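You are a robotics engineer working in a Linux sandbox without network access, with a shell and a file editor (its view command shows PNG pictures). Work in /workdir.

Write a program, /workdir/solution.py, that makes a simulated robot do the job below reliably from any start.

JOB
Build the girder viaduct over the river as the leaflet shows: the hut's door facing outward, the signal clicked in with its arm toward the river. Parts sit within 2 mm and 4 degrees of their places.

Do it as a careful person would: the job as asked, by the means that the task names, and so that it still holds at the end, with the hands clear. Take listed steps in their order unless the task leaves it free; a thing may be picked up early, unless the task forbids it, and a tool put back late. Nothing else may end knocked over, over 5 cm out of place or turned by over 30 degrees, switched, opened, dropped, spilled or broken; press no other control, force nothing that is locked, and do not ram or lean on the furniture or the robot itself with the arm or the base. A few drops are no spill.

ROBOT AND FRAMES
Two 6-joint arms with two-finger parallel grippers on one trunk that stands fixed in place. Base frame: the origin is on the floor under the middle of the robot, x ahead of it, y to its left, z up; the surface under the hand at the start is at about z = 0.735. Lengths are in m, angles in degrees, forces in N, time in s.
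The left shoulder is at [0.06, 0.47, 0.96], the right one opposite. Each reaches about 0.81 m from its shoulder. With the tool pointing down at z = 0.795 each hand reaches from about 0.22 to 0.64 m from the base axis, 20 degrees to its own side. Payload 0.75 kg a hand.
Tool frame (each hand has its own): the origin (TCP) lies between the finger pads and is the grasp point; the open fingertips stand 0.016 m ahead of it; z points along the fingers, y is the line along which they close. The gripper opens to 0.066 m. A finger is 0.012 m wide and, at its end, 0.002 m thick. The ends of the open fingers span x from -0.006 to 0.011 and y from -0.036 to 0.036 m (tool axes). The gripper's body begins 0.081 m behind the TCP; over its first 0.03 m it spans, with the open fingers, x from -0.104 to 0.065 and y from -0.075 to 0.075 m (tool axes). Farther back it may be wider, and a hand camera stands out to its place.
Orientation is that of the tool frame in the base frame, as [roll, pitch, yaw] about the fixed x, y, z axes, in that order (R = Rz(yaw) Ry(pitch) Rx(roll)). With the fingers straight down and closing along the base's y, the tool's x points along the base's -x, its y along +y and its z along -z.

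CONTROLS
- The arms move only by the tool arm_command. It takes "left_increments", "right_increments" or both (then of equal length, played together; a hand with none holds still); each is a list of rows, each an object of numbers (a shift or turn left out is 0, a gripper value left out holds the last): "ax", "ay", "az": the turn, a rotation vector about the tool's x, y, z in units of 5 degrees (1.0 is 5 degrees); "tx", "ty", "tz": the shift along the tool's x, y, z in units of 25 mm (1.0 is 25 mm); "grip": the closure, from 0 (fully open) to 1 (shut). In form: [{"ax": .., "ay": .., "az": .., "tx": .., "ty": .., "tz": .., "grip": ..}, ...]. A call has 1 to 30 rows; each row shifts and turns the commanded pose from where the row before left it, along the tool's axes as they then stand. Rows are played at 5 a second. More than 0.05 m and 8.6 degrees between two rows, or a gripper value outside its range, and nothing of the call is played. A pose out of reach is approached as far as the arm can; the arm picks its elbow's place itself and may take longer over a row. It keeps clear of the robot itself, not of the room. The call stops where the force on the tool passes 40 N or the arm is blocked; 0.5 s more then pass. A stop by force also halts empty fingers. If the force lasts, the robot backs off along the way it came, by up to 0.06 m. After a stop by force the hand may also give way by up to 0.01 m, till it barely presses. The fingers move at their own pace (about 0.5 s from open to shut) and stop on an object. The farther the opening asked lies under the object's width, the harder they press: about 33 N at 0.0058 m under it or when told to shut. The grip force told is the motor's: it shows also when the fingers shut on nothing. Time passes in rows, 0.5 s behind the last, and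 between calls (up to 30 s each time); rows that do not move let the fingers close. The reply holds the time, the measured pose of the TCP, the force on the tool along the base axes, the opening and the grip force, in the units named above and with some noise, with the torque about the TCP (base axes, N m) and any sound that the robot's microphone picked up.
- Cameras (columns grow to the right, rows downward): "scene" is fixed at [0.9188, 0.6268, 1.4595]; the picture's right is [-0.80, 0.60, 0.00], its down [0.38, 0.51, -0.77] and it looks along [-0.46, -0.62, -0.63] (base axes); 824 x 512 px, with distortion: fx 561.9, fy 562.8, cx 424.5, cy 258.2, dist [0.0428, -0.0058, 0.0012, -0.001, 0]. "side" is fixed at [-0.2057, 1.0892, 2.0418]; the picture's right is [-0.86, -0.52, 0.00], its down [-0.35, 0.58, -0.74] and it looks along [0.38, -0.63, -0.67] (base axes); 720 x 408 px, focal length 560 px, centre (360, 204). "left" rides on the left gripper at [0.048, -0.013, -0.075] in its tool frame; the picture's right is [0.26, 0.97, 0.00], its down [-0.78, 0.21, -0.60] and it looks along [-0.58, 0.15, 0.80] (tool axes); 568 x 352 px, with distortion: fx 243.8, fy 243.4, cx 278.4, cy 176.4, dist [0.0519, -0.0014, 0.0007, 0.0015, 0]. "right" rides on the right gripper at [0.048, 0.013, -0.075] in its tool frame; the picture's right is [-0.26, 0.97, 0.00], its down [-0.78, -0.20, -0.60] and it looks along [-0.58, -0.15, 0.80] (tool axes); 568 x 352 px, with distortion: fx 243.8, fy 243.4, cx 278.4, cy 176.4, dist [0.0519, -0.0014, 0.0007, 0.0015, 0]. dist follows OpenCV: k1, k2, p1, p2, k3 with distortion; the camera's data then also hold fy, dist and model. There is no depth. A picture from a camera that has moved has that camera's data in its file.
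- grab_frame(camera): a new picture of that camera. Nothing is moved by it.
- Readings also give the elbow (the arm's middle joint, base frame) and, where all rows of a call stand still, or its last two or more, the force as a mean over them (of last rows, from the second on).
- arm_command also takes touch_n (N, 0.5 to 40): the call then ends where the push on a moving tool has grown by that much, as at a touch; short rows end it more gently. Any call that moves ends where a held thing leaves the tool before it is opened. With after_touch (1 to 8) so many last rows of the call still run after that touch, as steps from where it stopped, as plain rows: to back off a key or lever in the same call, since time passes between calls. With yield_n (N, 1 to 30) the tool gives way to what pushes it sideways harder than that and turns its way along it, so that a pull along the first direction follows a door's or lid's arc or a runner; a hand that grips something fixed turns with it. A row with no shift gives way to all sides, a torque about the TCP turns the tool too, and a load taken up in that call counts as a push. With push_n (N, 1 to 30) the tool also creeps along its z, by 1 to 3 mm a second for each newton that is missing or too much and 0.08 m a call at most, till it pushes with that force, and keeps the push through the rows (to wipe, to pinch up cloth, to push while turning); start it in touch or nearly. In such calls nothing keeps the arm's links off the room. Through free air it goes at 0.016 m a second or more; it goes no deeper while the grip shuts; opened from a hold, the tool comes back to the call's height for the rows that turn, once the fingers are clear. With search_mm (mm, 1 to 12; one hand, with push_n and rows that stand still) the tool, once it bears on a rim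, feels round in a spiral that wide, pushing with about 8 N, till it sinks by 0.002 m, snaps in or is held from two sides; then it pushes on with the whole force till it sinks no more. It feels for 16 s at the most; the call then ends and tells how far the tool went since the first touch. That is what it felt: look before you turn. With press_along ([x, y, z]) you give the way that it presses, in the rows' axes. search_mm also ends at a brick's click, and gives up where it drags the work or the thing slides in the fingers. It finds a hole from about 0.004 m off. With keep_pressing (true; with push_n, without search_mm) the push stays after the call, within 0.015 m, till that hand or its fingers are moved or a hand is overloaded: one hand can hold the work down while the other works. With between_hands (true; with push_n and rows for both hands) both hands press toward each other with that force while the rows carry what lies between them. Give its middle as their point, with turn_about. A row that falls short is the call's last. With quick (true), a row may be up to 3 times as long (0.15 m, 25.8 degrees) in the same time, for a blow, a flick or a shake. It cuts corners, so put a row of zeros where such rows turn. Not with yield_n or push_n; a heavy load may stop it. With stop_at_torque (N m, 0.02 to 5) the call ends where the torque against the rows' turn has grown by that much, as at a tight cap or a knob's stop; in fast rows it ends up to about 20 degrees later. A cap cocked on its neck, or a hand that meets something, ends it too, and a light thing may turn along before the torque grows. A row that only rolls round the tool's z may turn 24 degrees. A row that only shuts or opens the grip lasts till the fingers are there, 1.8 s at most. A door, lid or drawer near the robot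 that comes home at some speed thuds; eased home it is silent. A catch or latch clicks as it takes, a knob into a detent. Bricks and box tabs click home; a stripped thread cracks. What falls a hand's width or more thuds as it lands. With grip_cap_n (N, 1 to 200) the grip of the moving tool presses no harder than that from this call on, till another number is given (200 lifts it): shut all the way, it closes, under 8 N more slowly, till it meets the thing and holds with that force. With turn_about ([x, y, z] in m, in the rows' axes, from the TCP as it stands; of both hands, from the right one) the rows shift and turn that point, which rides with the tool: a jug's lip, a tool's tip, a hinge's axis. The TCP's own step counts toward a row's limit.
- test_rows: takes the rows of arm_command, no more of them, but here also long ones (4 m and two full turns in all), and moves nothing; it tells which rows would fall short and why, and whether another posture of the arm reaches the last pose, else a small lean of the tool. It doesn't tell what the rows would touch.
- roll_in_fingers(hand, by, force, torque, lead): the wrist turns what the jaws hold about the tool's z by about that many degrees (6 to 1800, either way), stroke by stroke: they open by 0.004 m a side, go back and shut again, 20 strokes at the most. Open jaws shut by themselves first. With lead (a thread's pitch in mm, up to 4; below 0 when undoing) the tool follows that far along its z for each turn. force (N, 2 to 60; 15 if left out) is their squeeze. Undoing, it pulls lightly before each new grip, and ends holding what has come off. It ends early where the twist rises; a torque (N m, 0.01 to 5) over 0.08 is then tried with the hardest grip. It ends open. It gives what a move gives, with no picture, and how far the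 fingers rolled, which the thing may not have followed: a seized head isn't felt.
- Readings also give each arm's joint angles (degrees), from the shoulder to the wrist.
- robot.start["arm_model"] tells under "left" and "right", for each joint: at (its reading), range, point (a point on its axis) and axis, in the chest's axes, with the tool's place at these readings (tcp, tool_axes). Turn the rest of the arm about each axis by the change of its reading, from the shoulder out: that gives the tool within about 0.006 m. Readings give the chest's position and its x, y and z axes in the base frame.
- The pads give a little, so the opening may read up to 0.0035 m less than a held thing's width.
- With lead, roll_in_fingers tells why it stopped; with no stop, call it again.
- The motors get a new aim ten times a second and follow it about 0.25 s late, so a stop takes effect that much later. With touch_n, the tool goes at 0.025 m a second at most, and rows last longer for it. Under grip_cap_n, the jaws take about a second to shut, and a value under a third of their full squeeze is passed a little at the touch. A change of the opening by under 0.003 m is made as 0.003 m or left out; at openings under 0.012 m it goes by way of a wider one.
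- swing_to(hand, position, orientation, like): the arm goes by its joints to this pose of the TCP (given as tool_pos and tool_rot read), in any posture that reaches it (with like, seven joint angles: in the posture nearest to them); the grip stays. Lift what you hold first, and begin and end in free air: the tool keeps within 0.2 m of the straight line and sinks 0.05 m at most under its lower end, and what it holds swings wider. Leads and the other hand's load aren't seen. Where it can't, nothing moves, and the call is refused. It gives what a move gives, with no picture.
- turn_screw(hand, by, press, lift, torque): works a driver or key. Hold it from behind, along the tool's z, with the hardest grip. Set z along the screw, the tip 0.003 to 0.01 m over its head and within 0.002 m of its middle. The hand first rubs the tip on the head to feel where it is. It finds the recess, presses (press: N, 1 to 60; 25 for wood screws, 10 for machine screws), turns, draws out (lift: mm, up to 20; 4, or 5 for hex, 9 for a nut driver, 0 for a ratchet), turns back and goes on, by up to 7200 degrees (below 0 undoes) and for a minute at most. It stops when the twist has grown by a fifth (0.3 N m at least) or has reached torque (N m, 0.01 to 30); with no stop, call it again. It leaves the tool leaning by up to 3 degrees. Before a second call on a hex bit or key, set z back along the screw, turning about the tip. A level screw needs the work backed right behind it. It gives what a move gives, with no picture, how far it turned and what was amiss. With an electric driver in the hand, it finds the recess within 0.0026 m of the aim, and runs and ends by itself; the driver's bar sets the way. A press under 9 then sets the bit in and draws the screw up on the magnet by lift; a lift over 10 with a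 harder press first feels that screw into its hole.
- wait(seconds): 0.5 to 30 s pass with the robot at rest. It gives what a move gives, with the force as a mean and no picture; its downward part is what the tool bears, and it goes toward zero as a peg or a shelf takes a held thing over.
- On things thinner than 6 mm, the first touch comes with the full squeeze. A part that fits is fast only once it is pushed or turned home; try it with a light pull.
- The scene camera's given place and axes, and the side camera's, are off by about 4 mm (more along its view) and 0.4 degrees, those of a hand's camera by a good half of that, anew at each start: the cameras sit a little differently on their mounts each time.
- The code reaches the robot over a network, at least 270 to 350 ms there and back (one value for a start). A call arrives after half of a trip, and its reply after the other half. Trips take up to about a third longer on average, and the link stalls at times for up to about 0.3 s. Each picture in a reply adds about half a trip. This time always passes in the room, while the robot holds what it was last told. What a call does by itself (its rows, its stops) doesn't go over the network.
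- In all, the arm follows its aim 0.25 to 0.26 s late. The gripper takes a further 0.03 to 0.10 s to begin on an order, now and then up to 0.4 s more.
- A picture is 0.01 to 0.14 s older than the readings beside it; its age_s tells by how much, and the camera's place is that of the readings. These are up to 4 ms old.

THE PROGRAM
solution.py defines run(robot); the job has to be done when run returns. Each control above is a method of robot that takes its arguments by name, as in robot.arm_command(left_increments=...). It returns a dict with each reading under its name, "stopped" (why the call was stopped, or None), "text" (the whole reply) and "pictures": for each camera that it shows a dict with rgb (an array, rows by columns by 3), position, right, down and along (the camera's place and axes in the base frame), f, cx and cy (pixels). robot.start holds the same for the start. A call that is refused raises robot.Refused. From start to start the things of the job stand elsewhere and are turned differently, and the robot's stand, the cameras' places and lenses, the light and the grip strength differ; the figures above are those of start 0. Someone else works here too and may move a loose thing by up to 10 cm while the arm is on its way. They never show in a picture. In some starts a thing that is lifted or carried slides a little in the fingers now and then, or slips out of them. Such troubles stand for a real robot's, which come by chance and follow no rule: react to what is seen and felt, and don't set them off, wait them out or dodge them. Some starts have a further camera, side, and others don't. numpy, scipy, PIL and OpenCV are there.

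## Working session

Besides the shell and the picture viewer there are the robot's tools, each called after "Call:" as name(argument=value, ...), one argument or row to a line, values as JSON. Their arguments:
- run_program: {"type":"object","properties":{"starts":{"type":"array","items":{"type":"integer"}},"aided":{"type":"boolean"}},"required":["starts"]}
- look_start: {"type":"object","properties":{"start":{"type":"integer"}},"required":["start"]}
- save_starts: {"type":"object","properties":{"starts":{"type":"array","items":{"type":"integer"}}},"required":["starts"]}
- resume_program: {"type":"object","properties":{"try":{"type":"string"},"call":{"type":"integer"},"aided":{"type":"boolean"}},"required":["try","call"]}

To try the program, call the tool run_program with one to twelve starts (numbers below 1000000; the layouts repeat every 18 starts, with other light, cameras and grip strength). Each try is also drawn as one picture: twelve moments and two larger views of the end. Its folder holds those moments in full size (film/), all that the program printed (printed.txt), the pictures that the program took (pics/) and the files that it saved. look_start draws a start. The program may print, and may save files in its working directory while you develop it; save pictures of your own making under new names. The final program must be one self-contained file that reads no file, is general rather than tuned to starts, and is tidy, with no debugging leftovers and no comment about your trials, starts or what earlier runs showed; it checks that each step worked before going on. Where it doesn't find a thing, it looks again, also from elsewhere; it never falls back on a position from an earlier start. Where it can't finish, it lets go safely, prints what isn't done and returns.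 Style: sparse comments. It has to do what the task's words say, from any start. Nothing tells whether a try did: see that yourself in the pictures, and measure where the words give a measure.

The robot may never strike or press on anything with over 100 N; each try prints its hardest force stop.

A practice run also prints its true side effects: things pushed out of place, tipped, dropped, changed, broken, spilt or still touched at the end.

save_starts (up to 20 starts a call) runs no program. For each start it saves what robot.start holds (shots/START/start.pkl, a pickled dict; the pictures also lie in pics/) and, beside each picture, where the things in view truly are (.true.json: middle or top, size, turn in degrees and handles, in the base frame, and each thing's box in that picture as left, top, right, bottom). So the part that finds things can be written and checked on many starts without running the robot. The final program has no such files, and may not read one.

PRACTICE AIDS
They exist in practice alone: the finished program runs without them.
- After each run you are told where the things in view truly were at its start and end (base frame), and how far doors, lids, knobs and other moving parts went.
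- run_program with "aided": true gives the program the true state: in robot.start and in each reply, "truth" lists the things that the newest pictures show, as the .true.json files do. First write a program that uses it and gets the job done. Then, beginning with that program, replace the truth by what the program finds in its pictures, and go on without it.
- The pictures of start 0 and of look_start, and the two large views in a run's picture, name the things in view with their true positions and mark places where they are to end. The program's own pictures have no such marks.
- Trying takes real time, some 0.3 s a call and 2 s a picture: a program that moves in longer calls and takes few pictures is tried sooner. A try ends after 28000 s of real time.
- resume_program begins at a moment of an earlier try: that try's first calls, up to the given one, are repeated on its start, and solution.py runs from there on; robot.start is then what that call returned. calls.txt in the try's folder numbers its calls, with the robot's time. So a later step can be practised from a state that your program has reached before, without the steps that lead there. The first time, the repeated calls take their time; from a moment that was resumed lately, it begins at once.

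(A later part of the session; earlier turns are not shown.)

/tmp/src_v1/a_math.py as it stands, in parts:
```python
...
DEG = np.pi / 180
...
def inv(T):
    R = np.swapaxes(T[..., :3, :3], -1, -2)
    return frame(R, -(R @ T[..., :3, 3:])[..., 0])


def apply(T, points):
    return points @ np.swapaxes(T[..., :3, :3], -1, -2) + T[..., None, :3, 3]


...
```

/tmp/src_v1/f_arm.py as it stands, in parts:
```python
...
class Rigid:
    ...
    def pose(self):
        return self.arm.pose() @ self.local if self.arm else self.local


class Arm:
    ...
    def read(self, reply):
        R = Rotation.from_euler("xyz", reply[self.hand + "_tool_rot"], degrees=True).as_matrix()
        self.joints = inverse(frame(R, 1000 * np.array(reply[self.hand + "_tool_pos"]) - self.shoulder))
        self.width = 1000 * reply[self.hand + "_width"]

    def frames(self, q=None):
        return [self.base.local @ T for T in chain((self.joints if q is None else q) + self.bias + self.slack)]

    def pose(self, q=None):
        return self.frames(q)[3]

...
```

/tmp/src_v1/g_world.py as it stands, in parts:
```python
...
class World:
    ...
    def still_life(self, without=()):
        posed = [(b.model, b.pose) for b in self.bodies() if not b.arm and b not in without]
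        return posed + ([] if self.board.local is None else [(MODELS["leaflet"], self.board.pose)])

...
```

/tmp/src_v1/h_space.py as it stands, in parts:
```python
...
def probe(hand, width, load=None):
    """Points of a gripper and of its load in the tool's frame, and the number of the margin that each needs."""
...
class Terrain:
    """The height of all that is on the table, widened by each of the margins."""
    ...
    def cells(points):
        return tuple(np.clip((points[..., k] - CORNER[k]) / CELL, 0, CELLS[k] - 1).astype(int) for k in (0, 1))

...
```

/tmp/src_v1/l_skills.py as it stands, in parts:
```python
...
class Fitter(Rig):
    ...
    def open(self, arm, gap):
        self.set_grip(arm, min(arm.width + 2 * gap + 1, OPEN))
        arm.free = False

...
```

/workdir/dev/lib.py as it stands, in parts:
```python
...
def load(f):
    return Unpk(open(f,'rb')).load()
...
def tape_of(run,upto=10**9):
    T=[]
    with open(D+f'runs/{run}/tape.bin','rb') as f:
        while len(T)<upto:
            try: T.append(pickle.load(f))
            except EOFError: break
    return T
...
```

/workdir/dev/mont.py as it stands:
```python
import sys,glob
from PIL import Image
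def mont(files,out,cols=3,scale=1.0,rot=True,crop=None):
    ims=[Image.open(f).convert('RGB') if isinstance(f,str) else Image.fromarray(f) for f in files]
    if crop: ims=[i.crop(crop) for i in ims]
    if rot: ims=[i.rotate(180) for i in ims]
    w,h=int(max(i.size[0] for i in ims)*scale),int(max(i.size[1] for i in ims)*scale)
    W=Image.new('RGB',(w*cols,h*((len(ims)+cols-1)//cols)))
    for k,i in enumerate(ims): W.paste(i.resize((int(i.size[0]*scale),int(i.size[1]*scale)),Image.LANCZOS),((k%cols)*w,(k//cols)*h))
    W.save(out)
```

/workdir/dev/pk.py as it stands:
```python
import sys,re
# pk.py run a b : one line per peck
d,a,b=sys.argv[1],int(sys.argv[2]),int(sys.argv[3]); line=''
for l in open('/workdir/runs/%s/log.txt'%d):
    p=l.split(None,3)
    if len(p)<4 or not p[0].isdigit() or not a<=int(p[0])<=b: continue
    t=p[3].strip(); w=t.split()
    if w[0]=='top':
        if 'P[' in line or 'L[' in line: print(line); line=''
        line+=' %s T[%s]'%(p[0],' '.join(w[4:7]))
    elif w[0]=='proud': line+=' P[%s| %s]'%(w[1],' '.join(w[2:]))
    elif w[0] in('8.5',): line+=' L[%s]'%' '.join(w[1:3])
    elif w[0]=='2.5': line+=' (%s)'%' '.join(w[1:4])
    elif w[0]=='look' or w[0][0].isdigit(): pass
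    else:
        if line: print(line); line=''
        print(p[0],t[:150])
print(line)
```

```bash
cd /workdir && ls runs/024_start29/film runs/024_start29/*.pkl; sed -n '1,3p;150,160p' runs/024_start29/calls.txt | cut -c1-200; grep -n "^ 1[4-9][0-9] \|^ 2[0-4][0-9] " runs/024_start29/log.txt | grep -v "   [0-9.]* [-0-9]" | head -40 | cut -c1-170; cat dev/lib.py
```

```text
runs/024_start29/recs.pkl
runs/024_start29/s0.pkl
runs/024_start29/s1.pkl
runs/024_start29/s10.pkl
runs/024_start29/s11.pkl
runs/024_start29/s12.pkl
runs/024_start29/s13.pkl
runs/024_start29/s14.pkl
runs/024_start29/s15.pkl
runs/024_start29/s2.pkl
runs/024_start29/s3.pkl
runs/024_start29/s4.pkl
runs/024_start29/s5.pkl
runs/024_start29/s6.pkl
runs/024_start29/s7.pkl
runs/024_start29/s8.pkl
runs/024_start29/s9.pkl
runs/024_start29/tape.pkl

runs/024_start29/film:
00_0s.png
01_77s.png
02_151s.png
03_284s.png
04_460s.png
05_699s.png
06_1064s.png
07_1316s.png
08_1624s.png
09_1995s.png
10_2588s.png
11_3132s.png
1 11.4 s arm_command
2 14.5 s arm_command
3 15.9 s wait
150 403.1 s wait
151 403.4 s grab_frame
152 407.2 s arm_command
153 408.4 s arm_command
154 409.6 s arm_command
155 410.7 s arm_command
156 411.7 s arm_command
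157 412.9 s arm_command
158 416.2 s arm_command
159 417.5 s wait
160 417.8 s grab_frame
67: 141   378  859 shut 51.4 52.0 [ 1.2 -0.5 -0.7] 49.0
68: 147   392  871 look left 0.79 abutment 0.8 moved 0.5 0.2 -0.0 -0.5 0.8 -0.1 
69: 147   392  871 PLAN [2] abutment  l w51 c[-8, 0, 31] > lean 0 tilt 61 lee 10 gap 7 cost 3.1
70: 151   403  883 look left 0.76 abutment 0.8 moved -0.1 0.0 0.2 -0.0 -0.1 0.0 
71: 152   407  886    top -0.7 3.9 18.7 0.1 -0.1 -0.1
77: 160   418  898 look left 0.76 abutment 0.81 moved -0.0 0.0 0.0 0.1 -0.1 0.1 
78: 160   418  898    top -0.0 2.6 18.2 -0.1 0.1 0.1
84: 168   429  911 look left 0.76 abutment 0.81 moved -0.1 0.0 0.1 -0.0 -0.2 -0.0 
85: 168   429  912    top -0.9 3.8 17.8 -0.0 0.1 0.0
91: 177   442  927 look left 0.76 abutment 0.79 moved 0.1 -0.0 -0.1 0.1 0.1 0.1 
92: 177   442  927    top 3.3 2.3 24.8 0.0 -1.3 0.2
93: 178   446  930    top -2.3 3.1 19.6 0.1 0.1 -0.2
99: 186   457  942 look left 0.76 abutment 0.81 moved 0.0 -0.0 -0.1 -0.1 0.2 -0.1 
100: 186   457  942    top -1.5 2.7 18.5 0.2 -0.2 0.2
106: 194   469  955 look left 0.76 abutment 0.78 moved -0.0 -0.0 0.0 0.1 -0.1 0.1 
107: 194   469  955    top -1.0 2.7 19.3 -0.3 -0.3 -0.2
113: 202   481  968 look left 0.76 abutment 0.81 moved 0.0 -0.0 -0.0 0.1 0.0 0.0 
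114: 202   481  968    top -0.6 3.1 19.0 0.3 0.0 0.1
120: 210   493  981 look left 0.76 abutment 0.78 moved 0.2 -0.0 -0.1 -0.0 0.2 -0.1 
121: 210   493  982    top -0.2 2.6 18.8 0.3 0.3 0.4
127: 218   504  994 look left 0.76 abutment 0.81 moved 0.1 -0.0 -0.0 0.2 -0.1 0.1 
128: 218   504  994    top -0.4 3.5 19.3 0.2 -0.1 -0.3
import sys,pickle,os,time,glob,json
D='/workdir/'
for f in sorted(glob.glob(D+'src/*.py')): exec(compile(open(f).read(),f,'exec'))
np.set_printoptions(suppress=True,precision=2,linewidth=190)
sys.path.insert(0,D+'dev')
from mont import mont
def draw(v,E,box=None,s=1):
    x0,y0,x1,y1=box or (0,0,*v.size); im=cv2.resize(v.rgb[y0:y1,x0:x1],None,fx=s,fy=s,interpolation=cv2.INTER_CUBIC); im=(255*(im.clip(0,255)/255)**.75).astype(np.uint8)
    for e in E:
        w=e.match(np.zeros(len(e)),.8)[0] if hasattr(e,'credit') else np.ones(len(e))
        for q,c in zip(e.pixel,w): cv2.circle(im,tuple(((q-(x0,y0)+.5)*s*4-2).astype(int)),3 if s<1.6 else 5,(255,0,255) if c>.4 else (0,255,255),-1,cv2.LINE_AA,2)
    return im
def overlay(w,v,cam,box=None,s=1):
    return draw(v,[e.measure(2.5) for _,e,_ in w.sight(v,cam,w.bodies())],box,s)
def deg(d): return np.r_[d[:3],d[3:]/DEG]
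NAMES={'long track deck':'long deck','short track deck':'short deck','brick hut':'hut','semaphore signal':'signal'}
def truth(s):
    th={}
    for f in glob.glob(D+f'shots/{s%18}/pics/000_*.true.json'):
        for t in json.load(open(f))['things']: th[(t['name'],tuple(t['centre']))]=t
    return [dict(t,kind=NAMES.get(t['name'],t['name']),p=np.array(t['centre'])*1000) for k,t in sorted(th.items())]
RIV={0:(605,-50),1:(505,0),7:(505,0),2:(555,50),17:(555,50),3:(505,50),4:(505,50),5:(505,50),13:(505,50),6:(505,100),8:(455,-50),9:(555,0),10:(555,0),11:(605,150),12:(555,100),14:(555,150),15:(505,-50),16:(505,-50)}
LOG=print
def start_of(s): return pickle.load(open(D+f'shots/{s}/start.pkl','rb'))
def REC(*a): pass
def DUMP(*a): pass
class Unpk(pickle.Unpickler):
    def persistent_load(self,p):
        if p[0]=='none': return None
        if p[0]=='class': return globals()[p[1]]
        k=p[1]
        return MODELS[k] if isinstance(k,str) else {'F':FINGERS,'P':PALMS,'U':[UPPER_ARM],'L':[FOREARM]}[k[0]][k[1]]
def load(f):
    return Unpk(open(f,'rb')).load()
def thaw(views):
    for v in views: v.rgb=v.rgb.astype(np.float32); v.grain=np.median(np.linalg.norm((v.rgb[::4, 2::2] - v.rgb[::4, :-2:2]) @ CHANNELS.T, axis=2))
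    return views
def survey_of(d):
    w,V=load(d+'/survey.pkl'); thaw(V)
    st,tape=pickle.load(open(d+'/tape.pkl','rb')); P=[r['pictures'][k['camera']] for n,k,r in tape if n=='grab_frame']
    for v,p in zip(V,P):
        old=v.pose
        if v.camera in HANDS:
            a=w.arms[v.camera]; q=inverse(shifted(given_pose(p)@inv(a.mount),-a.shoulder)); v.pose=a.pose(q)@a.camera.local
            v.arms=[(m,v.pose@inv(old)@T) for m,T in v.arms]
    return w,V
FITS=[]
def SHOW(*a): pass
def TRUE(*a): pass
def tape_of(run,upto=10**9):
    T=[]
    with open(D+f'runs/{run}/tape.bin','rb') as f:
        while len(T)<upto:
            try: T.append(pickle.load(f))
            except EOFError: break
    return T
def views_at(w,T,calls):
    V=[]
    for i,(n,k,r,_) in enumerate(T[:max(calls)],1):
        if n!='grab_frame': w.read(r)
        if i in calls:
            v=View(r['pictures'][k['camera']]); v.camera=k['camera']; w.observe(v,v.camera); v.arms=w.moving(v.camera); V.append(v)
    return V
def degs(d): return " ".join("%.1f" % x for x in np.r_[d[:3], d[3:] / DEG])
```

```bash
cd /workdir && cat > /tmp/e29.py <<'E'
exec(open('/workdir/dev/lib.py').read())
rig=load(D+'runs/024_start29/s2.pkl'); w=rig.world
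T=tape_of('024_start29',160)
import re
c0=[int(l.split()[0]) for l in open(D+'runs/024_start29/log.txt') if 'dumped s2' in l][0]
for i,(n,k,r,_) in enumerate(T,1):
    if i>c0 and n!='grab_frame': w.read(r)
    if i in range(152,159): print(i, r['left_contact_force'], r['left_torque'], w.arms['left'].joints/DEG)
    if i==157:
        a=w.arms['left']; tool=a.pose(); R=inv(w.river.pose)
        print('tool in river',(R@tool).round(2))
        print('river',w.river.pose[:3,3])
        for b in w.parts: print(b.kind,(R@b.pose)[:3,3].round(0), b.step)
        pts,lev=probe('left',a.width); P=apply(tool,pts)
        ter=Terrain(rig.fixtures,w.still_life())
        for L in (0,1,2,3):
            room=P[:,2]-ter.layers[(L,*ter.cells(P))]
            k=np.argsort(room)[:3]; print(L,[(pts[j].round(0).tolist(),apply(R,P[j][None])[0].round(0).tolist(),round(float(room[j]),1)) for j in k])
        print([ (R@F)[:3,3].round(0) for F in a.frames()])
E
python /tmp/e29.py
```

```text
152 [-11.6, 0.0, 3.1] [0.06, 0.12, -0.26] [  4.25  55.67  63.9  -63.45  78.   114.44]
153 [-7.2, -0.2, 3.0] [0.0, 0.1, -0.24] [  3.98  56.17  63.67 -63.62  77.65 114.68]
154 [-7.8, 0.7, 2.6] [0.04, 0.13, -0.27] [  3.95  56.46  63.79 -63.75  77.38 114.95]
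155 [-9.3, 0.9, 3.3] [0.05, 0.16, -0.29] [  3.87  56.76  63.85 -63.9   77.11 115.12]
156 [-11.5, 0.3, 6.0] [0.29, 0.3, -0.3] [  3.86  56.87  63.75 -64.07  77.09 114.7 ]
157 [-9.9, 1.6, 10.8] [0.57, 0.65, -0.34] [  3.92  57.1   63.59 -64.51  76.97 113.75]
tool in river [[  -0.48   -0.01    0.88 -178.08]
 [  -0.02    1.     -0.      1.65]
 [  -0.88   -0.02   -0.48   79.4 ]
 [   0.      0.      0.      1.  ]]
river [613.12 158.68 744.03]
tall pier [-62.  -0.   4.] 0
low pier [62.  0. 20.] 1
abutment [316. 112.   0.] None
abutment [243.  28.  -0.] None
long girder [  -0. -160.    0.] None
long girder [  -0. -111.    1.] None
short girder [-361. -196.    0.] None
short girder [ 103. -195.   -0.] None
short girder [198. -97.   0.] None
short girder [-139. -161.   -1.] None
long deck [-280. -150.   -1.] None
short deck [ 275. -155.    0.] None
short deck [362. -76.   1.] None
hut [-403.  -84.    6.] None
signal [-240.  -65.    0.] None
0 [([8.0, 29.0, 16.0], [-168.0, 31.0, 64.0], 27.7), ([8.0, 27.0, 16.0], [-168.0, 29.0, 64.0], 27.8), ([8.0, 26.0, 16.0], [-168.0, 27.0, 64.0], 27.8)]
1 [([8.0, 29.0, 16.0], [-168.0, 31.0, 64.0], 27.7), ([8.0, 27.0, 16.0], [-168.0, 29.0, 64.0], 27.8), ([8.0, 26.0, 16.0], [-168.0, 27.0, 64.0], 27.8)]
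2 [([8.0, 29.0, 16.0], [-168.0, 31.0, 64.0], 27.7), ([8.0, 27.0, 16.0], [-168.0, 29.0, 64.0], 27.8), ([8.0, 26.0, 16.0], [-168.0, 27.0, 64.0], 27.8)]
3 [([5.0, -59.0, -81.0], [-251.0, -58.0, 115.0], -0.2), ([5.0, -76.0, -81.0], [-251.0, -74.0, 115.0], 6.4), ([-11.0, -59.0, -81.0], [-243.0, -57.0, 129.0], 11.1)]
[array([-319., -541.,  215.]), array([-337., -257.,  326.]), array([-354.,    2.,  175.]), array([-178.,    2.,   79.])]
158 [-12.1, -1.3, 2.7] [0.2, -0.01, 0.01] [  4.16  55.85  63.76 -63.67  77.88 114.11]
```

View /workdir/runs/024_start29/film/04_460s.png

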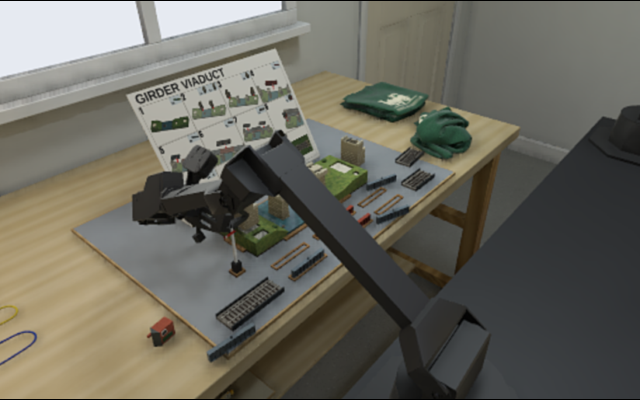

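```bash
cd /workdir && python dev/pk.py 024_start18 780 1900 | cut -c1-190 | awk 'NR<=16 || /PLAN|TROUBLE|IN |STOP/' | head -60; grep dumped runs/024_start18/log.txt | tr '\n' ' '
```

```text
 L[0.9 -1.1] (-1.8 -0.3 3.5) P[4.32| -1.6 -0.6 4.0 0.0 0.9 -0.1] P[5.09| -1.5 -0.5 4.8 0.0 0.8 -0.1]
 792 T[0.0 0.8 0.2] L[0.8 -0.9] (-1.6 0.3 3.7) P[4.34| -1.7 0.1 4.0 0.0 0.9 0.2] P[5.49| -1.9 -0.1 5.1 -0.0 0.9 0.2]
 811 T[0.1 0.9 0.1] 825 T[-0.2 -0.4 -0.1] L[0.7 -0.5]
 844 T[-0.2 -0.3 -0.2] 857 T[-0.2 -0.2 0.1] L[1.3 -0.1] (0.9 -0.2 8.0)
 877 T[-0.2 -0.6 -0.2] L[0.7 0.2] (-0.4 0.6 5.0)
 897 T[-0.2 -0.2 0.1] L[1.3 -0.9]
 915 T[-0.1 -0.1 0.2] L[-0.1 -0.6]
 933 T[-0.3 -0.4 -0.1] L[0.1 -0.4] (-0.5 -0.4 6.3)
 953 T[-0.3 -0.5 -0.3] L[1.6 0.1] (0.1 0.2 6.1)
 973 T[-0.2 -0.2 0.1] 980 T[-0.4 -0.6 -0.1] L[1.0 -1.0] (-1.1 -0.6 4.3) P[5.2| -1.2 -0.5 4.6 -0.5 -0.6 -0.2]
 1004 T[-0.3 -0.2 0.0] L[1.2 -0.5]
 1023 T[-0.2 -0.3 -0.2] L[0.1 -0.2] (-1.1 -0.1 4.5) P[5.47| -1.1 -0.2 5.3 0.0 -0.3 -0.6]
 1047 T[-0.1 -0.4 0.0] 1060 T[-0.2 -0.1 0.1] L[-0.1 0.1] (-0.9 -0.0 6.0)
 1080 T[-0.2 -0.3 -0.2] 1086 T[0.1 -0.1 0.3] L[0.4 -0.6]
 1105 T[-0.4 -0.3 -0.1] L[1.0 -0.5]
 1124 T[-0.3 -0.5 -0.2] 1130 T[-0.4 -0.3 -0.1] L[1.8 -0.3]
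1144 TROUBLE the short deck does not go in
1144 PLAN [11] short deck  l w43 c[-12, 0, 7] > lean 6 tilt 51 lee 6 gap 7 cost 15.5
1560 TROUBLE the short deck does not go in
1560 PLAN [11] short deck  l w43 c[-12, 0, 7] > lean 6 tilt 51 lee 6 gap 7 cost 22.5
1800 IN short deck after 17 trim [0.2 0.2 0. ]
1806 PLAN [12] short deck  r w44 c[-33, 0, 6] > lean 6 tilt 12 lee 14 gap 7 cost 14.3
1819 PLAN [12] short deck  r w44 c[-33, 0, 3] > l w44 c[22, 0, 6] > r w44 c[0, 0, 6] > lean 0 tilt 30 lee 11 gap 7 cost 24.6
1839 PLAN [12] short deck  l w43 c[22, 0, 6] > r w44 c[0, 0, 6] > lean 0 tilt 30 lee 11 gap 7 cost 12.6
1857 PLAN [12] short deck  r w43 c[0, 0, 6] > lean 0 tilt 30 lee 12 gap 7 cost 0.5
1881 IN short deck after 2 trim [-0.2 -0.1  0. ]
1885 PLAN [13] hut  l w20 c[-7, 0, 21] > r w20 c[7, 0, 10] > l w30 c[0, 0, 21] > lean 0 tilt 40 lee 21 gap 7 cost 32.3
1899 PLAN [13] hut  l w20 c[-7, 0, 21] > r w20 c[7, 0, 10] > l w30 c[0, 0, 21] > lean 0 tilt 20 lee 14 gap 7 cost 27.0
  55   162  327 dumped s0  148   391  665 dumped s1  211   537  855 dumped s2  262   670  982 dumped s3  299   750 1059 dumped s4  326   800 1108 dumped s5  412   962 1262 dumped s6  575  1346 1792 dumped s7  606  1400 1848 dumped s8  647  1495 1933 dumped s9  680  1568 1996 dumped s10  736  1690 2113 dumped s11 1806  3271 3836 dumped s12 1885  3445 4009 dumped s13 1989  3698 4254 dumped s14 2048  3842 4403 dumped s15 
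```

```bash
cd /workdir && awk '$1>=736 && $1<=880' runs/024_start18/log.txt | cut -c1-170 | head -120
```

```text
 736  1690 2113 look right 0.78 long deck 0.81 moved 0.4 -0.3 0.2 -0.2 -0.0 0.5 
 736  1690 2113    verified long deck 1
 736  1690 2113    misfit -0.3 -0.4 0.2 -0.0 0.2 0.5
 736  1690 2113 dumped s11
 736  1690 2123 PLAN [11] short deck  r w44 c[22, 0, 5] > l w44 c[-11, 0, 6] > lean 6 tilt 50 lee 5 gap 7 cost 21.4
 740  1710 2134 look right 0.75 short deck 0.84 moved 0.1 -0.0 0.2 0.6 -0.1 0.0 
 745  1720 2141 shut 42.9 44 [ 0.4 -0.   1. ] 36.0
 748  1723 2146 look right 0.7 short deck 0.84 moved 0.2 0.1 -0.2 0.0 0.2 0.7 
 748  1723 2148 PLAN [11] short deck  r w43 c[21, 0, 4] > l w44 c[-11, 0, 6] > lean 6 tilt 50 lee 5 gap 7 cost 20.3
 752  1741 2163 look right 0.76 short deck 0.82 moved -0.0 0.0 -0.1 -0.1 -0.0 -0.1 
 756  1752 2173 look left 0.74 short deck 0.78 moved 0.4 -0.0 -0.1 -0.2 -0.2 -0.2 
 763  1766 2184 shut 42.9 44.0 [ 0.5  0.3 -1.3] 62.0
 769  1780 2197 look left 0.73 short deck 0.77 moved 0.0 -0.1 -0.2 0.4 -0.1 0.0 
 769  1780 2197 PLAN [11] short deck  l w43 c[-12, 0, 7] > lean 6 tilt 50 lee 6 gap 7 cost 8.4
 772  1787 2204 look left 0.76 short deck 0.76 moved -0.0 0.0 0.0 -0.1 0.0 0.0 
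 773  1792 2207    top 4.4 -0.5 20.2 0.1 0.9 -0.0
 774  1793 2208        20.5 4.1 -0.8 20.0 0.1 0.9 -0.0
 775  1794 2209        17.5 2.2 -0.9 15.6 0.2 1.0 0.1
 776  1795 2210        14.5 1.5 -1.2 14.8 0.2 1.0 -0.1
 777  1796 2211        11.5 1.1 -1.0 12.7 0.2 1.0 -0.1
 779  1797 2213 look left 0.75 short deck 0.75 moved -0.0 0.0 -0.0 0.1 -0.0 -0.1 
 780  1800 2215        8.5 0.9 -1.1 11.4 0.1 0.7 -0.0
 782  1801 2217 look left 0.76 short deck 0.75 moved -0.0 0.0 0.0 -0.1 -0.0 -0.0 
 783  1804 2219        6 -1.4 -0.4 4.3 0.0 0.8 -0.0
 784  1805 2221        2.5 -1.8 -0.3 3.5 0.1 0.9 -0.1
 786  1806 2225 look left 0.76 short deck 0.76 moved -0.2 0.0 0.3 0.1 -0.0 0.0 
 786  1806 2226    proud 4.32 -1.6 -0.6 4.0 0.0 0.9 -0.1
 787  1809 2229        1 -1.3 -0.6 4.5 -0.0 0.7 -0.1
 789  1810 2233 look left 0.76 short deck 0.76 moved 0.1 -0.0 -0.2 0.0 0.1 -0.1 
 789  1810 2233    proud 5.09 -1.5 -0.5 4.8 0.0 0.8 -0.1
 792  1816 2242 look left 0.74 short deck 0.75 moved 0.1 0.0 -0.1 -0.1 -0.0 0.1 [('short deck', 0.42)]
 792  1816 2242    top 4.3 -0.2 18.4 0.0 0.8 0.2
 793  1818 2244        20.5 3.2 -1.4 19.1 0.0 0.7 0.1
 794  1820 2244        17.5 3.3 -1.4 19.3 0.0 0.6 0.2
 795  1821 2245        14.5 2.4 -1.0 14.8 0.1 0.7 0.3
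 796  1822 2247        11.5 0.7 -0.8 10.1 0.1 0.8 0.2
 798  1824 2249 look left 0.75 short deck 0.75 moved -0.0 -0.0 -0.0 0.1 -0.0 -0.0 
 799  1826 2251        8.5 0.8 -0.9 10.2 -0.1 0.6 0.2
 801  1827 2253 look left 0.76 short deck 0.75 moved 0.0 0.0 0.0 -0.0 0.0 -0.0 
 802  1829 2255        6 -1.6 0.3 3.4 0.0 0.9 0.1
 803  1830 2257        2.5 -1.6 0.3 3.7 0.0 0.8 0.2
 805  1832 2262 look left 0.76 short deck 0.76 moved -0.1 0.0 0.1 -0.0 0.0 -0.0 
 805  1832 2262    proud 4.34 -1.7 0.1 4.0 0.0 0.9 0.2
 806  1834 2265        1 -1.8 -0.1 4.7 0.0 0.8 0.3
 808  1836 2269 look left 0.76 short deck 0.76 moved -0.0 -0.0 -0.1 0.1 -0.1 -0.0 
 808  1836 2269    proud 5.49 -1.9 -0.1 5.1 -0.0 0.9 0.2
 811  1842 2277 look left 0.75 short deck 0.75 moved 0.1 0.0 -0.0 -0.1 0.1 0.0 
 811  1842 2277    top 4.3 -1.7 19.6 0.1 0.9 0.1
 812  1844 2279        20.5 3.6 -1.4 18.3 0.2 1.0 0.1
 813  1846 2279        17.5 2.4 -0.9 16.6 0.2 1.0 0.1
 814  1847 2280        14.5 1.7 -0.7 15.6 0.3 1.0 -0.0
 815  1848 2281        11.5 2.3 -0.9 16.3 0.2 0.7 -0.1
 817  1849 2284 look left 0.74 short deck 0.75 moved 0.0 -0.0 0.0 0.0 0.0 0.0 
 823  1867 2300 look left 0.75 short deck 0.75 moved 0.0 0.0 -0.1 0.0 0.1 -0.0 
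 825  1870 2303 look right 0.74 short deck 0.79 moved -0.0 0.0 0.1 -0.1 -0.0 0.1 
 825  1870 2303    top 6.7 -2.0 26.6 -0.2 -0.4 -0.1
 826  1872 2305        20.5 3.6 -0.6 19.0 0.2 -0.3 -0.4
 827  1873 2305        17.5 3.3 -0.7 19.1 0.0 -0.4 -0.3
 828  1874 2307        14.5 2.0 -0.2 14.3 0.1 -0.4 -0.4
 829  1875 2307        11.5 2.2 0.0 13.1 0.1 -0.6 -0.4
 831  1877 2310 look left 0.75 short deck 0.74 moved -0.1 -0.0 -0.0 0.1 -0.1 -0.1 
 833  1879 2313 look right 0.74 short deck 0.81 moved -0.1 0.0 0.3 -0.1 -0.0 0.1 
 834  1882 2315        8.5 0.7 -0.5 10.3 -0.1 -0.7 -0.5
 836  1883 2317 look left 0.75 short deck 0.74 moved 0.2 -0.0 -0.3 0.1 0.1 -0.1 
 838  1886 2321 look right 0.73 short deck 0.8 moved -0.1 0.0 0.2 -0.1 -0.0 0.1 
 839  1888 2323        6 1.4 -0.7 11.0 -0.2 -1.1 -0.5
 842  1894 2329 look left 0.76 short deck 0.75 moved 0.2 -0.1 -0.3 0.1 0.0 -0.0 
 844  1896 2332 look right 0.74 short deck 0.79 moved -0.1 0.1 0.1 -0.1 -0.0 0.0 
 844  1896 2332    top 6.3 -1.7 26.7 -0.2 -0.3 -0.2
 845  1898 2333        20.5 4.2 -0.7 19.9 -0.1 0.0 -0.1
 846  1900 2334        17.5 2.3 -0.3 17.1 -0.1 0.0 -0.3
 847  1900 2335        14.5 2.6 -0.5 17.6 -0.2 -0.1 -0.3
 848  1902 2336        11.5 3.3 -0.8 16.9 -0.4 -0.6 -0.2
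 850  1903 2339 look left 0.75 short deck 0.75 moved 0.1 -0.1 -0.1 0.1 -0.1 -0.1 
 852  1906 2342 look right 0.74 short deck 0.79 moved -0.1 0.0 0.2 -0.1 -0.0 0.1 
 855  1912 2348 look left 0.76 short deck 0.75 moved 0.1 0.0 -0.2 0.1 0.1 -0.2 
 857  1914 2351 look right 0.74 short deck 0.8 moved -0.1 0.1 0.1 -0.1 -0.0 0.0 
 857  1914 2351    top 7.0 -1.7 26.4 -0.2 -0.2 0.1
 858  1916 2352        20.5 3.4 -0.6 20.0 0.0 -0.0 -0.2
 859  1918 2353        17.5 3.3 -0.6 19.2 -0.1 -0.2 -0.3
 860  1919 2354        14.5 3.0 -0.3 16.8 -0.1 -0.4 -0.3
 861  1920 2355        11.5 1.4 0.3 10.4 -0.0 -0.2 -0.2
 863  1922 2358 look left 0.75 short deck 0.75 moved 0.0 -0.0 -0.1 0.2 -0.1 -0.1 
 865  1924 2360 look right 0.73 short deck 0.8 moved -0.1 0.1 0.3 -0.1 -0.0 0.1 
 866  1926 2362        8.5 1.3 -0.1 10.9 -0.2 -0.5 -0.3
 868  1928 2365 look left 0.74 short deck 0.74 moved 0.1 -0.0 -0.2 0.1 0.1 -0.1 
 870  1930 2367 look right 0.73 short deck 0.8 moved -0.1 0.0 0.2 -0.1 -0.0 0.1 
 871  1932 2369        6 0.3 0.1 7.5 -0.2 -0.6 -0.3
 872  1934 2370        2.5 0.9 -0.2 8.0 -0.4 -0.9 -0.3
 875  1939 2376 look left 0.76 short deck 0.76 moved 0.1 -0.0 -0.2 0.1 0.0 -0.1 
 877  1942 2378 look right 0.74 short deck 0.79 moved -0.0 0.0 -0.0 -0.1 -0.0 0.0 
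 877  1942 2379    top 6.9 -2.2 30.2 -0.2 -0.6 -0.2
 878  1944 2380        20.5 4.4 -1.1 19.3 -0.1 -0.6 -0.2
 879  1945 2381        17.5 2.6 -0.4 14.6 -0.0 -0.3 -0.1
 880  1946 2382        14.5 2.6 -0.5 14.9 -0.0 -0.3 -0.2
```

```bash
cd /workdir && grep -n "PLAN\|IN \|TROUBLE\|verified\|misfit\|suspect\|INSPECT\|STOP\|rethought" runs/024_start32/log.txt | cut -d: -f2- | awk '$1>=560' | cut -c1-150 | head -90
```

```text
 572  1321 1819    rethought short girder 8 0.07 0.73 1.1 -2.0 1.8 -0.6 -0.6 -0.8
 582  1348 1846    rethought tall pier 0 0.41 0.76 -1.3 0.5 0.3 0.4 -0.0 -0.4
 582  1348 1846    rethought long girder 5 0.16 0.64 -2.0 -1.5 1.8 -0.1 0.4 -0.2
 582  1348 1846    rethought short girder 8 0.13 0.79 -1.6 0.1 2.0 -0.1 -1.0 -1.2
 582  1348 1846    rethought short girder 7 0.32 0.68 -0.8 -5.0 1.8 -1.2 0.3 -0.1
 584  1350 1850    rethought long girder 5 0.39 0.63 19.5 -4.6 6.2 -0.5 -0.1 -0.6
 584  1350 1850    rethought short girder None 0.42 0.74 -0.6 -2.2 1.8 1.6 -5.4 0.4
 610  1395 1891    rethought short girder None 0.6 0.76 1.5 1.1 -1.6 -3.5 4.1 -1.3
 615  1404 1905    rethought long girder 5 0.29 0.77 1.6 -4.6 3.8 -0.7 0.9 1.8
 617  1406 1908    rethought long girder 5 0.31 0.59 22.3 -3.3 4.5 -3.5 -2.4 -3.5
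 624  1418 1920    rethought long girder 5 0.42 0.78 0.8 -2.6 5.1 -0.2 0.9 1.1
 631  1430 1935    rethought long girder 5 0.35 0.63 24.1 -5.0 3.1 -1.3 -3.8 -2.2
 631  1430 1935    rethought short girder None 0.49 0.69 -1.8 -1.5 0.6 1.5 -4.3 -0.5
 639  1443 1948    rethought short girder None 0.62 0.78 1.8 0.6 -1.8 -2.4 2.9 -1.0
 676  1498 2002    rethought long girder 5 0.32 0.6 20.7 -5.8 5.1 1.9 -0.9 1.6
 720  1562 2065    rethought long girder 5 0.06 0.75 -1.8 -5.6 0.9 3.5 -0.4 -1.2
 728  1572 2076    rethought long girder 5 0.15 0.73 -1.6 -5.6 3.7 2.0 0.1 -1.4
 734  1583 2087    rethought long girder 5 0.4 0.79 -0.9 1.0 0.1 -1.7 -0.0 -0.9
 835  1730 2241 STOP left out of reach chest axes: [[1.0, 0.0, 0.0], [0.0, 1.0, 0.0], [0.0, 0.0, 1.0]]
 835  1730 2241 TROUBLE the left arm stopped: out of reach
 835  1730 2242 PLAN [9] short girder  l w7 c[22, 1, 10] > lean 4 tilt 20 lee 9 gap 7 cost 11.5
 857  1780 2293    rethought low pier 1 0.35 0.56 -0.5 -0.5 -0.1 -1.1 -0.0 0.8
 857  1780 2294    rethought long girder 5 0.43 0.75 0.9 -3.9 3.2 -0.2 0.1 1.9
 857  1780 2294    rethought short girder 8 0.08 0.79 -2.2 1.9 2.6 -1.3 0.6 0.1
 863  1787 2302    rethought short girder 8 0.14 0.8 0.0 1.2 2.2 -0.2 -7.0 -0.1
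 869  1804 2319    rethought low pier 1 0.3 0.55 0.6 0.8 0.3 2.8 -0.3 -7.7
 869  1804 2319    rethought short girder 8 0.17 0.8 -1.0 -0.0 1.6 -0.1 -5.4 0.1
 871  1807 2324    rethought short girder None 0.47 0.67 -3.6 -0.5 3.1 -1.1 -6.5 -0.9
 881  1825 2342    rethought short girder None 0.61 0.74 -0.5 -0.4 0.2 0.8 -1.0 0.7
 903  1858 2382 IN short girder after 5 trim [-0.1  0.1  0. ]
 909  1872 2393    verified short girder 1
 909  1872 2393    misfit -0.1 0.5 0.2 -0.3 -0.1 -0.1
 909  1872 2394 PLAN [10] long deck  l w44 c[0, 0, 5] > lean 0 tilt 10 lee 16 gap 7 cost 0.1
 921  1899 2415 PLAN [10] long deck  l w43 c[-1, 0, 5] > lean 0 tilt 10 lee 15 gap 7 cost 0.1
 937  1930 2448 IN long deck after 1 trim [-0.2  0.1  0. ]
 941  1937 2455    verified long deck 1
 941  1937 2455    misfit -0.6 0.1 -2.0 0.2 -3.9 0.0
 941  1937 2462 PLAN [11] short deck  r w44 c[22, 0, 6] > l w44 c[-11, 0, 6] > lean 0 tilt 30 lee 29 gap 7 cost 12.6
 955  1977 2491 PLAN [11] short deck  r w43 c[22, 0, 5] > l w44 c[0, 0, 6] > lean 0 tilt 30 lee 29 gap 7 cost 12.1
 974  2029 2536 PLAN [11] short deck  l w43 c[1, 0, 5] > lean 0 tilt 30 lee 28 gap 7 cost 0.1
 991  2056 2573 IN short deck after 1 trim [-0.2  0.1  0. ]
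 995  2063 2581    verified short deck 1
 995  2063 2581    misfit 0.1 0.8 -0.2 -0.1 0.3 0.2
 995  2063 2583 PLAN [12] short deck  r w44 c[-33, 0, 6] > l w44 c[0, 0, 6] > lean 0 tilt 40 lee 11 gap 7 cost 21.0
1009  2098 2613 PLAN [12] short deck  r w43 c[-33, 0, 7] > l w44 c[0, 0, 6] > lean 0 tilt 40 lee 11 gap 7 cost 12.9
1028  2147 2656 PLAN [12] short deck  l w43 c[-1, 0, 6] > lean 0 tilt 40 lee 11 gap 7 cost 1.3
1038  2164 2671    rethought long deck 10 0.48 0.77 0.3 -0.2 -0.3 1.9 -9.4 1.1
1041  2167 2675    rethought long deck 10 0.47 0.76 0.7 -0.2 -0.8 1.5 -9.2 0.8
1055  2189 2697    rethought long deck 10 0.49 0.77 0.8 -0.2 -0.8 1.4 -9.2 0.7
1058  2192 2701    rethought long deck 10 0.44 0.79 1.1 -0.1 -1.4 0.9 -9.1 0.0
1073  2222 2729    rethought long deck 10 0.47 0.76 1.4 -0.4 -1.2 1.4 -8.8 0.3
1078  2228 2737    rethought long deck 10 0.46 0.77 0.9 0.5 0.0 1.8 -9.1 0.2
1091  2248 2758    rethought long deck 10 0.49 0.75 0.7 0.3 0.2 2.0 -9.1 0.5
1096  2254 2765    rethought long deck 10 0.43 0.78 1.1 0.3 -0.3 1.6 -8.9 0.1
1102  2262 2779    rethought long deck 10 0.39 0.78 0.1 1.3 0.5 1.7 -9.3 0.1
1104  2265 2788 IN short deck after 5 trim [-0.2  0.1  0. ]
1110  2281 2802    rethought long deck 10 0.49 0.76 3.7 -2.6 -4.6 0.1 -7.3 -1.0
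1110  2281 2802    verified short deck 1
1110  2281 2802    misfit 0.4 -0.2 0.1 -0.2 0.2 -0.1
1110  2281 2802 PLAN [13] hut  l w30 c[0, 0, 21] > lean 0 tilt 20 lee 16 gap 7 cost 0.3
1122  2307 2823 PLAN [13] hut  l w31 c[0, 0, 21] > lean 0 tilt 19 lee 17 gap 7 cost 0.0
1177  2407 2934 IN hut after 5 trim [-0.9  0.1  0. ]
1183  2426 2948    verified hut 1
1183  2426 2948    misfit -0.2 -0.2 0.0 0.0 -0.2 0.4
1183  2426 2949 PLAN [14] signal  l w14 c[0, 0, 17] > lean 0 tilt 40 lee 8 gap 7 cost 8.2
1195  2454 2970 PLAN [14] signal  l w13 c[0, 0, 17] > lean 0 tilt 40 lee 8 gap 7 cost 1.2
1211  2484 3011 IN signal after 1 trim [-0.1  0.1  0. ]
1215  2489 3016    verified signal 1
1215  2489 3016    misfit -0.0 -0.1 0.0 -0.0 -0.0 0.0
1231  2537 3047 INSPECT [0.0, 0.1, 0.0, 0.1, 0.0, 0.4, 0.0, 0.2, 0.0, 0.3, 1.2, 0.3, 0.4, 0.1, 0.1] [0, 0, 0, 0, 0, 0, 0, 0, 0, 0, 0, 0, 0, 0, 0]
```

```bash
cd /workdir && for d in runs/024_start*; do echo $d $(grep -c "look " $d/log.txt) looks, built-odd: $(grep "rethought" $d/log.txt | grep -vc None) low: $(grep "look " $d/log.txt | awk '$6>=0.62' | grep -c "\[(") ; done; cat src/e_view.py | sed -n 1,194p
```

```text
runs/024_start18 493 looks, built-odd: 18 low: 15
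runs/024_start21 134 looks, built-odd: 1 low: 5
runs/024_start26 150 looks, built-odd: 4 low: 12
runs/024_start28 158 looks, built-odd: 0 low: 5
runs/024_start29 284 looks, built-odd: 3 low: 3
runs/024_start31 120 looks, built-odd: 0 low: 2
runs/024_start32 255 looks, built-odd: 37 low: 58
runs/024_start33 139 looks, built-odd: 3 low: 3
runs/024_start34 274 looks, built-odd: 6 low: 64
runs/024_start35 211 looks, built-odd: 19 low: 12


# ---------------------------------------------------------------- pictures and edges

BINS = 8
CHANNELS = np.array([[0.3, 0.5, 0.2], [0.9, -0.9, 0.0], [-0.3, -0.3, 0.6]], np.float32)


def given_pose(picture):
    return frame(squared(np.c_[picture["right"], picture["down"], picture["along"]]),
                 np.array(picture["position"]) * 1000)


class View:
    """An undistorted picture with the pose of its camera."""

    def __init__(self, picture, pose=None):
        rgb = np.asarray(picture["rgb"])
        self.pose = given_pose(picture) if pose is None else pose
        self.f = picture["f"]
        self.centre = np.array([picture["cx"], picture["cy"]]) - 0.5
        self.size = np.array(rgb.shape[1::-1])
        given = np.array([[self.f, 0, self.centre[0]], [0, picture.get("fy", self.f), self.centre[1]], [0, 0, 1]])
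        ideal = given.copy()
        ideal[1, 1] = self.f
        u, v = cv2.initUndistortRectifyMap(given, np.array(picture.get("dist", np.zeros(5)), float), None, ideal,
                                           tuple(map(int, self.size)), cv2.CV_32FC1)
        self.rgb = cv2.remap(rgb.astype(np.float32), u, v, cv2.INTER_CUBIC, borderMode=cv2.BORDER_REPLICATE)
        self.valid = (u > 3) & (u < self.size[0] - 4) & (v > 4) & (v < self.size[1] - 4)
        self.grain = np.median(np.linalg.norm((self.rgb[::4, 2::2] - self.rgb[::4, :-2:2]) @ CHANNELS.T, axis=2))
        self.distances, self.maps = None, {}

    def rays(self, pixels):
        return np.c_[(pixels - self.centre) / self.f, np.ones(len(pixels))]

    def project(self, points):
        local = (points - self.pose[:3, 3]) @ self.pose[:3, :3]
        depth = local[..., 2]
        return local[..., :2] / np.maximum(depth, 1e-3)[..., None] * self.f + self.centre, depth

    def index(self, pixels):
        """Rows and columns of these pixels, kept within the picture."""
        return (np.clip(pixels[..., 1] + 0.5, 0, self.size[1] - 1).astype(int),
                np.clip(pixels[..., 0] + 0.5, 0, self.size[0] - 1).astype(int))

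    def shows(self, pixels):
        return self.valid[self.index(pixels)]

    def colours(self, pixels):
        flat = pixels.reshape(len(pixels), -1, 2).astype(np.float32)
        return cv2.remap(self.rgb, flat, None, cv2.INTER_LINEAR,
                         borderMode=cv2.BORDER_REPLICATE).reshape(pixels.shape[:-1] + (3,))

    def edge_map(self, width):
        """For each direction, how near each pixel is to an edge, less what clutter gives by chance."""
        if self.distances is None:
            smooth = cv2.GaussianBlur(self.rgb, (0, 0), 0.7) @ CHANNELS.T
            gain = 110 / (cv2.GaussianBlur(smooth[..., 0], (0, 0), 2) + 25)[..., None]
            gx, gy = (cv2.Sobel(smooth, cv2.CV_32F, *d) * gain for d in ((1, 0), (0, 1)))
            angle = 0.5 * np.arctan2(2 * (gx * gy).sum(2), (gx * gx - gy * gy).sum(2))
            size = np.sqrt((gx * gx + gy * gy).sum(2))
            edge = cv2.Canny((size * np.cos(angle)).astype(np.int16), (size * np.sin(angle)).astype(np.int16),
                             20, 42, L2gradient=True) > 0
            edge &= self.valid
            turn = angle / np.pi * BINS
            self.distances = np.array([8 * cv2.distanceTransform(
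                (~(edge & (np.abs((turn - k + BINS / 2) % BINS - BINS / 2) < 0.95))).astype(np.uint8), cv2.DIST_L2, 3)
                for k in range(BINS)]).clip(0, 255).astype(np.uint8)
        if width not in self.maps:
            near = np.float32(100 * np.exp(-0.5 * (np.arange(256) / 8 / width) ** 2))[self.distances]
            span = int(6 * width + 9)
            self.maps[width] = np.array([np.rint(m - 0.7 * cv2.blur(m, (span, span))) for m in near], np.int8) * self.valid
        return self.maps[width]


class Edges:
    """The points on a posed model's edges that a view should show."""

    def __init__(self, stage, model, T, gap=3.5):
        view = self.view = stage.view
        X = apply(T, model.points)
        pixel, depth = view.project(X)
        tangent = view.project(X + 0.05 * model.along @ T[:3, :3].T)[0] - pixel
        scale = np.linalg.norm(tangent, axis=1) / 0.05 + 1e-6
        stride = np.ceil(gap / (scale * model.step)).astype(int)
        k = np.nonzero((depth > 20) & view.shows(pixel) & (model.rank % stride == stride // 2)
                       & (model.to_end * scale > 1.2))[0]
        normal = unit(tangent[k] @ [[0, 1], [-1, 0]])
        taps = pixel[k] + np.array([0, -0.9, 0.9, -2.4, 2.4])[:, None, None] * normal
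        hit, solid, side = stage.cast(taps.reshape(-1, 2))
        hit, tones = hit.reshape(5, -1), stage.tones(solid, side).reshape(5, -1, 3)
        known = solid.reshape(5, -1) >= 0
        clear = (hit[0] > depth[k] - 0.4) & (hit[1:].min(0) > depth[k] * 0.955 - 2)
        clean = (np.abs(tones[1] - tones[3]).max(1) < 0.03) & (np.abs(tones[2] - tones[4]).max(1) < 0.03)
        face = np.where(solid >= 0, solid * 6 + side, -1).reshape(5, -1)
        crease = (face[1] != face[2])
        ok = clear & crease
        k = self.index = k[ok]
        self.points, self.pixel, self.normal, self.depth = X[k], pixel[k], normal[ok], depth[k]
        self.line = model.line[k]
        self.step = (tones[2] - tones[1])[ok]
        self.known = (known[1] & known[2])[ok]
        self.clean = clean[ok]
        self.contrast = np.where(self.known, np.clip(np.linalg.norm(self.step * (1, 2, 2), axis=1) / 0.3, 0.3, 1), 0.7)
        self.bin = np.round(np.arctan2(self.normal[:, 1], self.normal[:, 0]) / np.pi * BINS).astype(int) % BINS
        slope = np.c_[self.normal, -(self.normal * (self.pixel - view.centre)).sum(1) / view.f]
        pull = slope * (view.f / self.depth)[:, None] @ view.pose[:3, :3].T
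        self.jacobian = np.c_[pull, np.cross(self.points - T[:3, 3], pull)]

    def __len__(self):
        return len(self.index)

    def measure(self, reach):
        """Finds up to three likely edges across each point: their offsets in pixels, and their credit."""
        self.found, self.credit = np.zeros((2, len(self), 3))
        if not len(self):
            return self
        s = np.arange(-reach - 2, reach + 2.1, 0.5)
        across = self.pixel[:, None] + s[:, None] * self.normal[:, None]
        tangent = self.normal[:, None] @ [[0, 1], [-1, 0]]
        profile = sum(self.view.colours(across + a * tangent) for a in (-1.2, 0, 1.2)) / 3
        slope = (profile[:, 3:-1] + 0.7 * profile[:, 4:] - profile[:, 1:-3] - 0.7 * profile[:, :-4]) @ CHANNELS.T
        size = np.linalg.norm(slope, axis=2)
        before, at, after = size[:, 1:-3], size[:, 2:-2], size[:, 3:-1]
        where = s[4:-4] + 0.25 * (before - after) / np.minimum(before + after - 2 * at, -1e-6)
        tone = tone_of(profile)
        step = tone[:, 7:-1] - tone[:, 1:-7]
        strength = (at / np.hypot(0.05 * (profile[:, 4:-4].mean(2) + 25), 2.2 * self.view.grain)) ** 3
        wanted = 0.8 * self.step[:, None]
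        slack = np.array([0.25, 0.06, 0.07]) + 0.45 * np.abs(wanted) + 0.1 * np.abs(step[..., :1])
        agree = np.where(self.known[:, None], np.exp(-0.3 * (((step - wanted) / slack) ** 2).sum(2)), 0.6)
        credit = (at >= before) * (at > after) * strength / (1 + strength) * (0.08 + 0.92 * agree)
        credit *= self.view.shows(across[:, 4:-4])
        best = np.argsort(-credit, 1)[:, :3]
        self.credit = np.take_along_axis(credit, best, 1)
        self.found = np.take_along_axis(where, best, 1) * (self.credit > 0)
        return self

    def match(self, shift, width):
        """Weight and mean offset of the found edges, given how far each point is thought to have moved."""
        odds = self.credit * np.exp(-0.5 * ((self.found - shift[:, None]) / width) ** 2)
        total = odds.sum(1)
        return total / (total + 0.15), (odds * self.found).sum(1) / (total + 1e-12)

    def precision(self, weight, width):
        """Weights for a least-squares fit; the points of one edge share their errors."""
        count = np.bincount(self.line, weight, 1)[self.line]
        shared = 0.12 ** 2 + (0.08 * self.view.f / self.depth) ** 2 + np.where(self.clean, 0, 0.3 ** 2)
        return weight / (0.3 * width ** 2 + 0.05 + 0.5 * count * shared)

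    def information(self, shift, width):
        weight, target = self.match(shift, width)
        return self.precision(weight, width), target

    def support(self, shift=None, width=0.8):
        """The share of the expected edges that is there."""
        weight = self.match(np.zeros(len(self)) if shift is None else shift, width)[0]
        return weight @ self.contrast / (self.contrast.sum() + 2)


def sweep(groups, origin, cov, rng, count=700):
    """Random search for the nudge about origin that best lays edge points on the pictures' edges."""
    root = np.linalg.cholesky(cov + 1e-12 * np.eye(6))
    sets, wander = [], []
    for e in groups:
        if len(e):
            k = rng.permutation(len(e))[:max(8, int(330 * len(e) / sum(map(len, groups))))]
            arm = e.points[k] - origin
            moved = e.points[k] + 0.01 * (root.T[:, None, :3] + np.cross(root.T[:, None, 3:], arm))
            slope = ((e.view.project(moved)[0] - e.pixel[k]) / 0.01).reshape(6, -1).astype(np.float32)
            sets.append((e, k, slope))
            wander.append(slope)
    wander = np.concatenate(wander, 1)
    metric = 2 * wander @ wander.T / wander.shape[1]
    mass = sum(e.contrast[k].sum() for e, k, _ in sets)
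    tries = rng.standard_normal((3 * count, 6)) * 1.2
    tries[0] = 0
    widths = [w for w in (6, 6, 3, 3) if np.trace(metric) > 1.5 * w * w] + [1.5, 1.5, 1.5]
    for n, width in enumerate(widths):
        score = -0.002 * (tries ** 2).sum(1)
        for e, k, slope in sets:
            rows, cols = e.view.index(e.pixel[k].astype(np.float32) + (tries.astype(np.float32) @ slope).reshape(len(tries), -1, 2))
            score += e.view.edge_map(width)[e.bin[k], rows, cols] @ e.contrast[k] / (100 * mass)
        order = np.argsort(-score)[:250]
        peaks = [order[0]]
        for i in order:
            d = tries[peaks] - tries[i]
            if len(peaks) < 14 and np.einsum("ni,ij,nj->n", d, metric, d).min() > (0.9 * width) ** 2:
                peaks.append(i)
        if n == len(widths) - 1:
            return tries[peaks] @ root.T, score[peaks]
        jitter = np.linalg.cholesky(np.linalg.inv(1.5 * np.eye(6) + metric / (0.55 * width) ** 2))
        parents = np.array(peaks)[(rng.random(count) ** 2 * len(peaks)).astype(int)]
        tries = np.r_[tries[peaks], tries[parents] + rng.standard_normal((count, 6)) @ jitter.T * rng.uniform(0.3, 1.2, (count, 1))]
```

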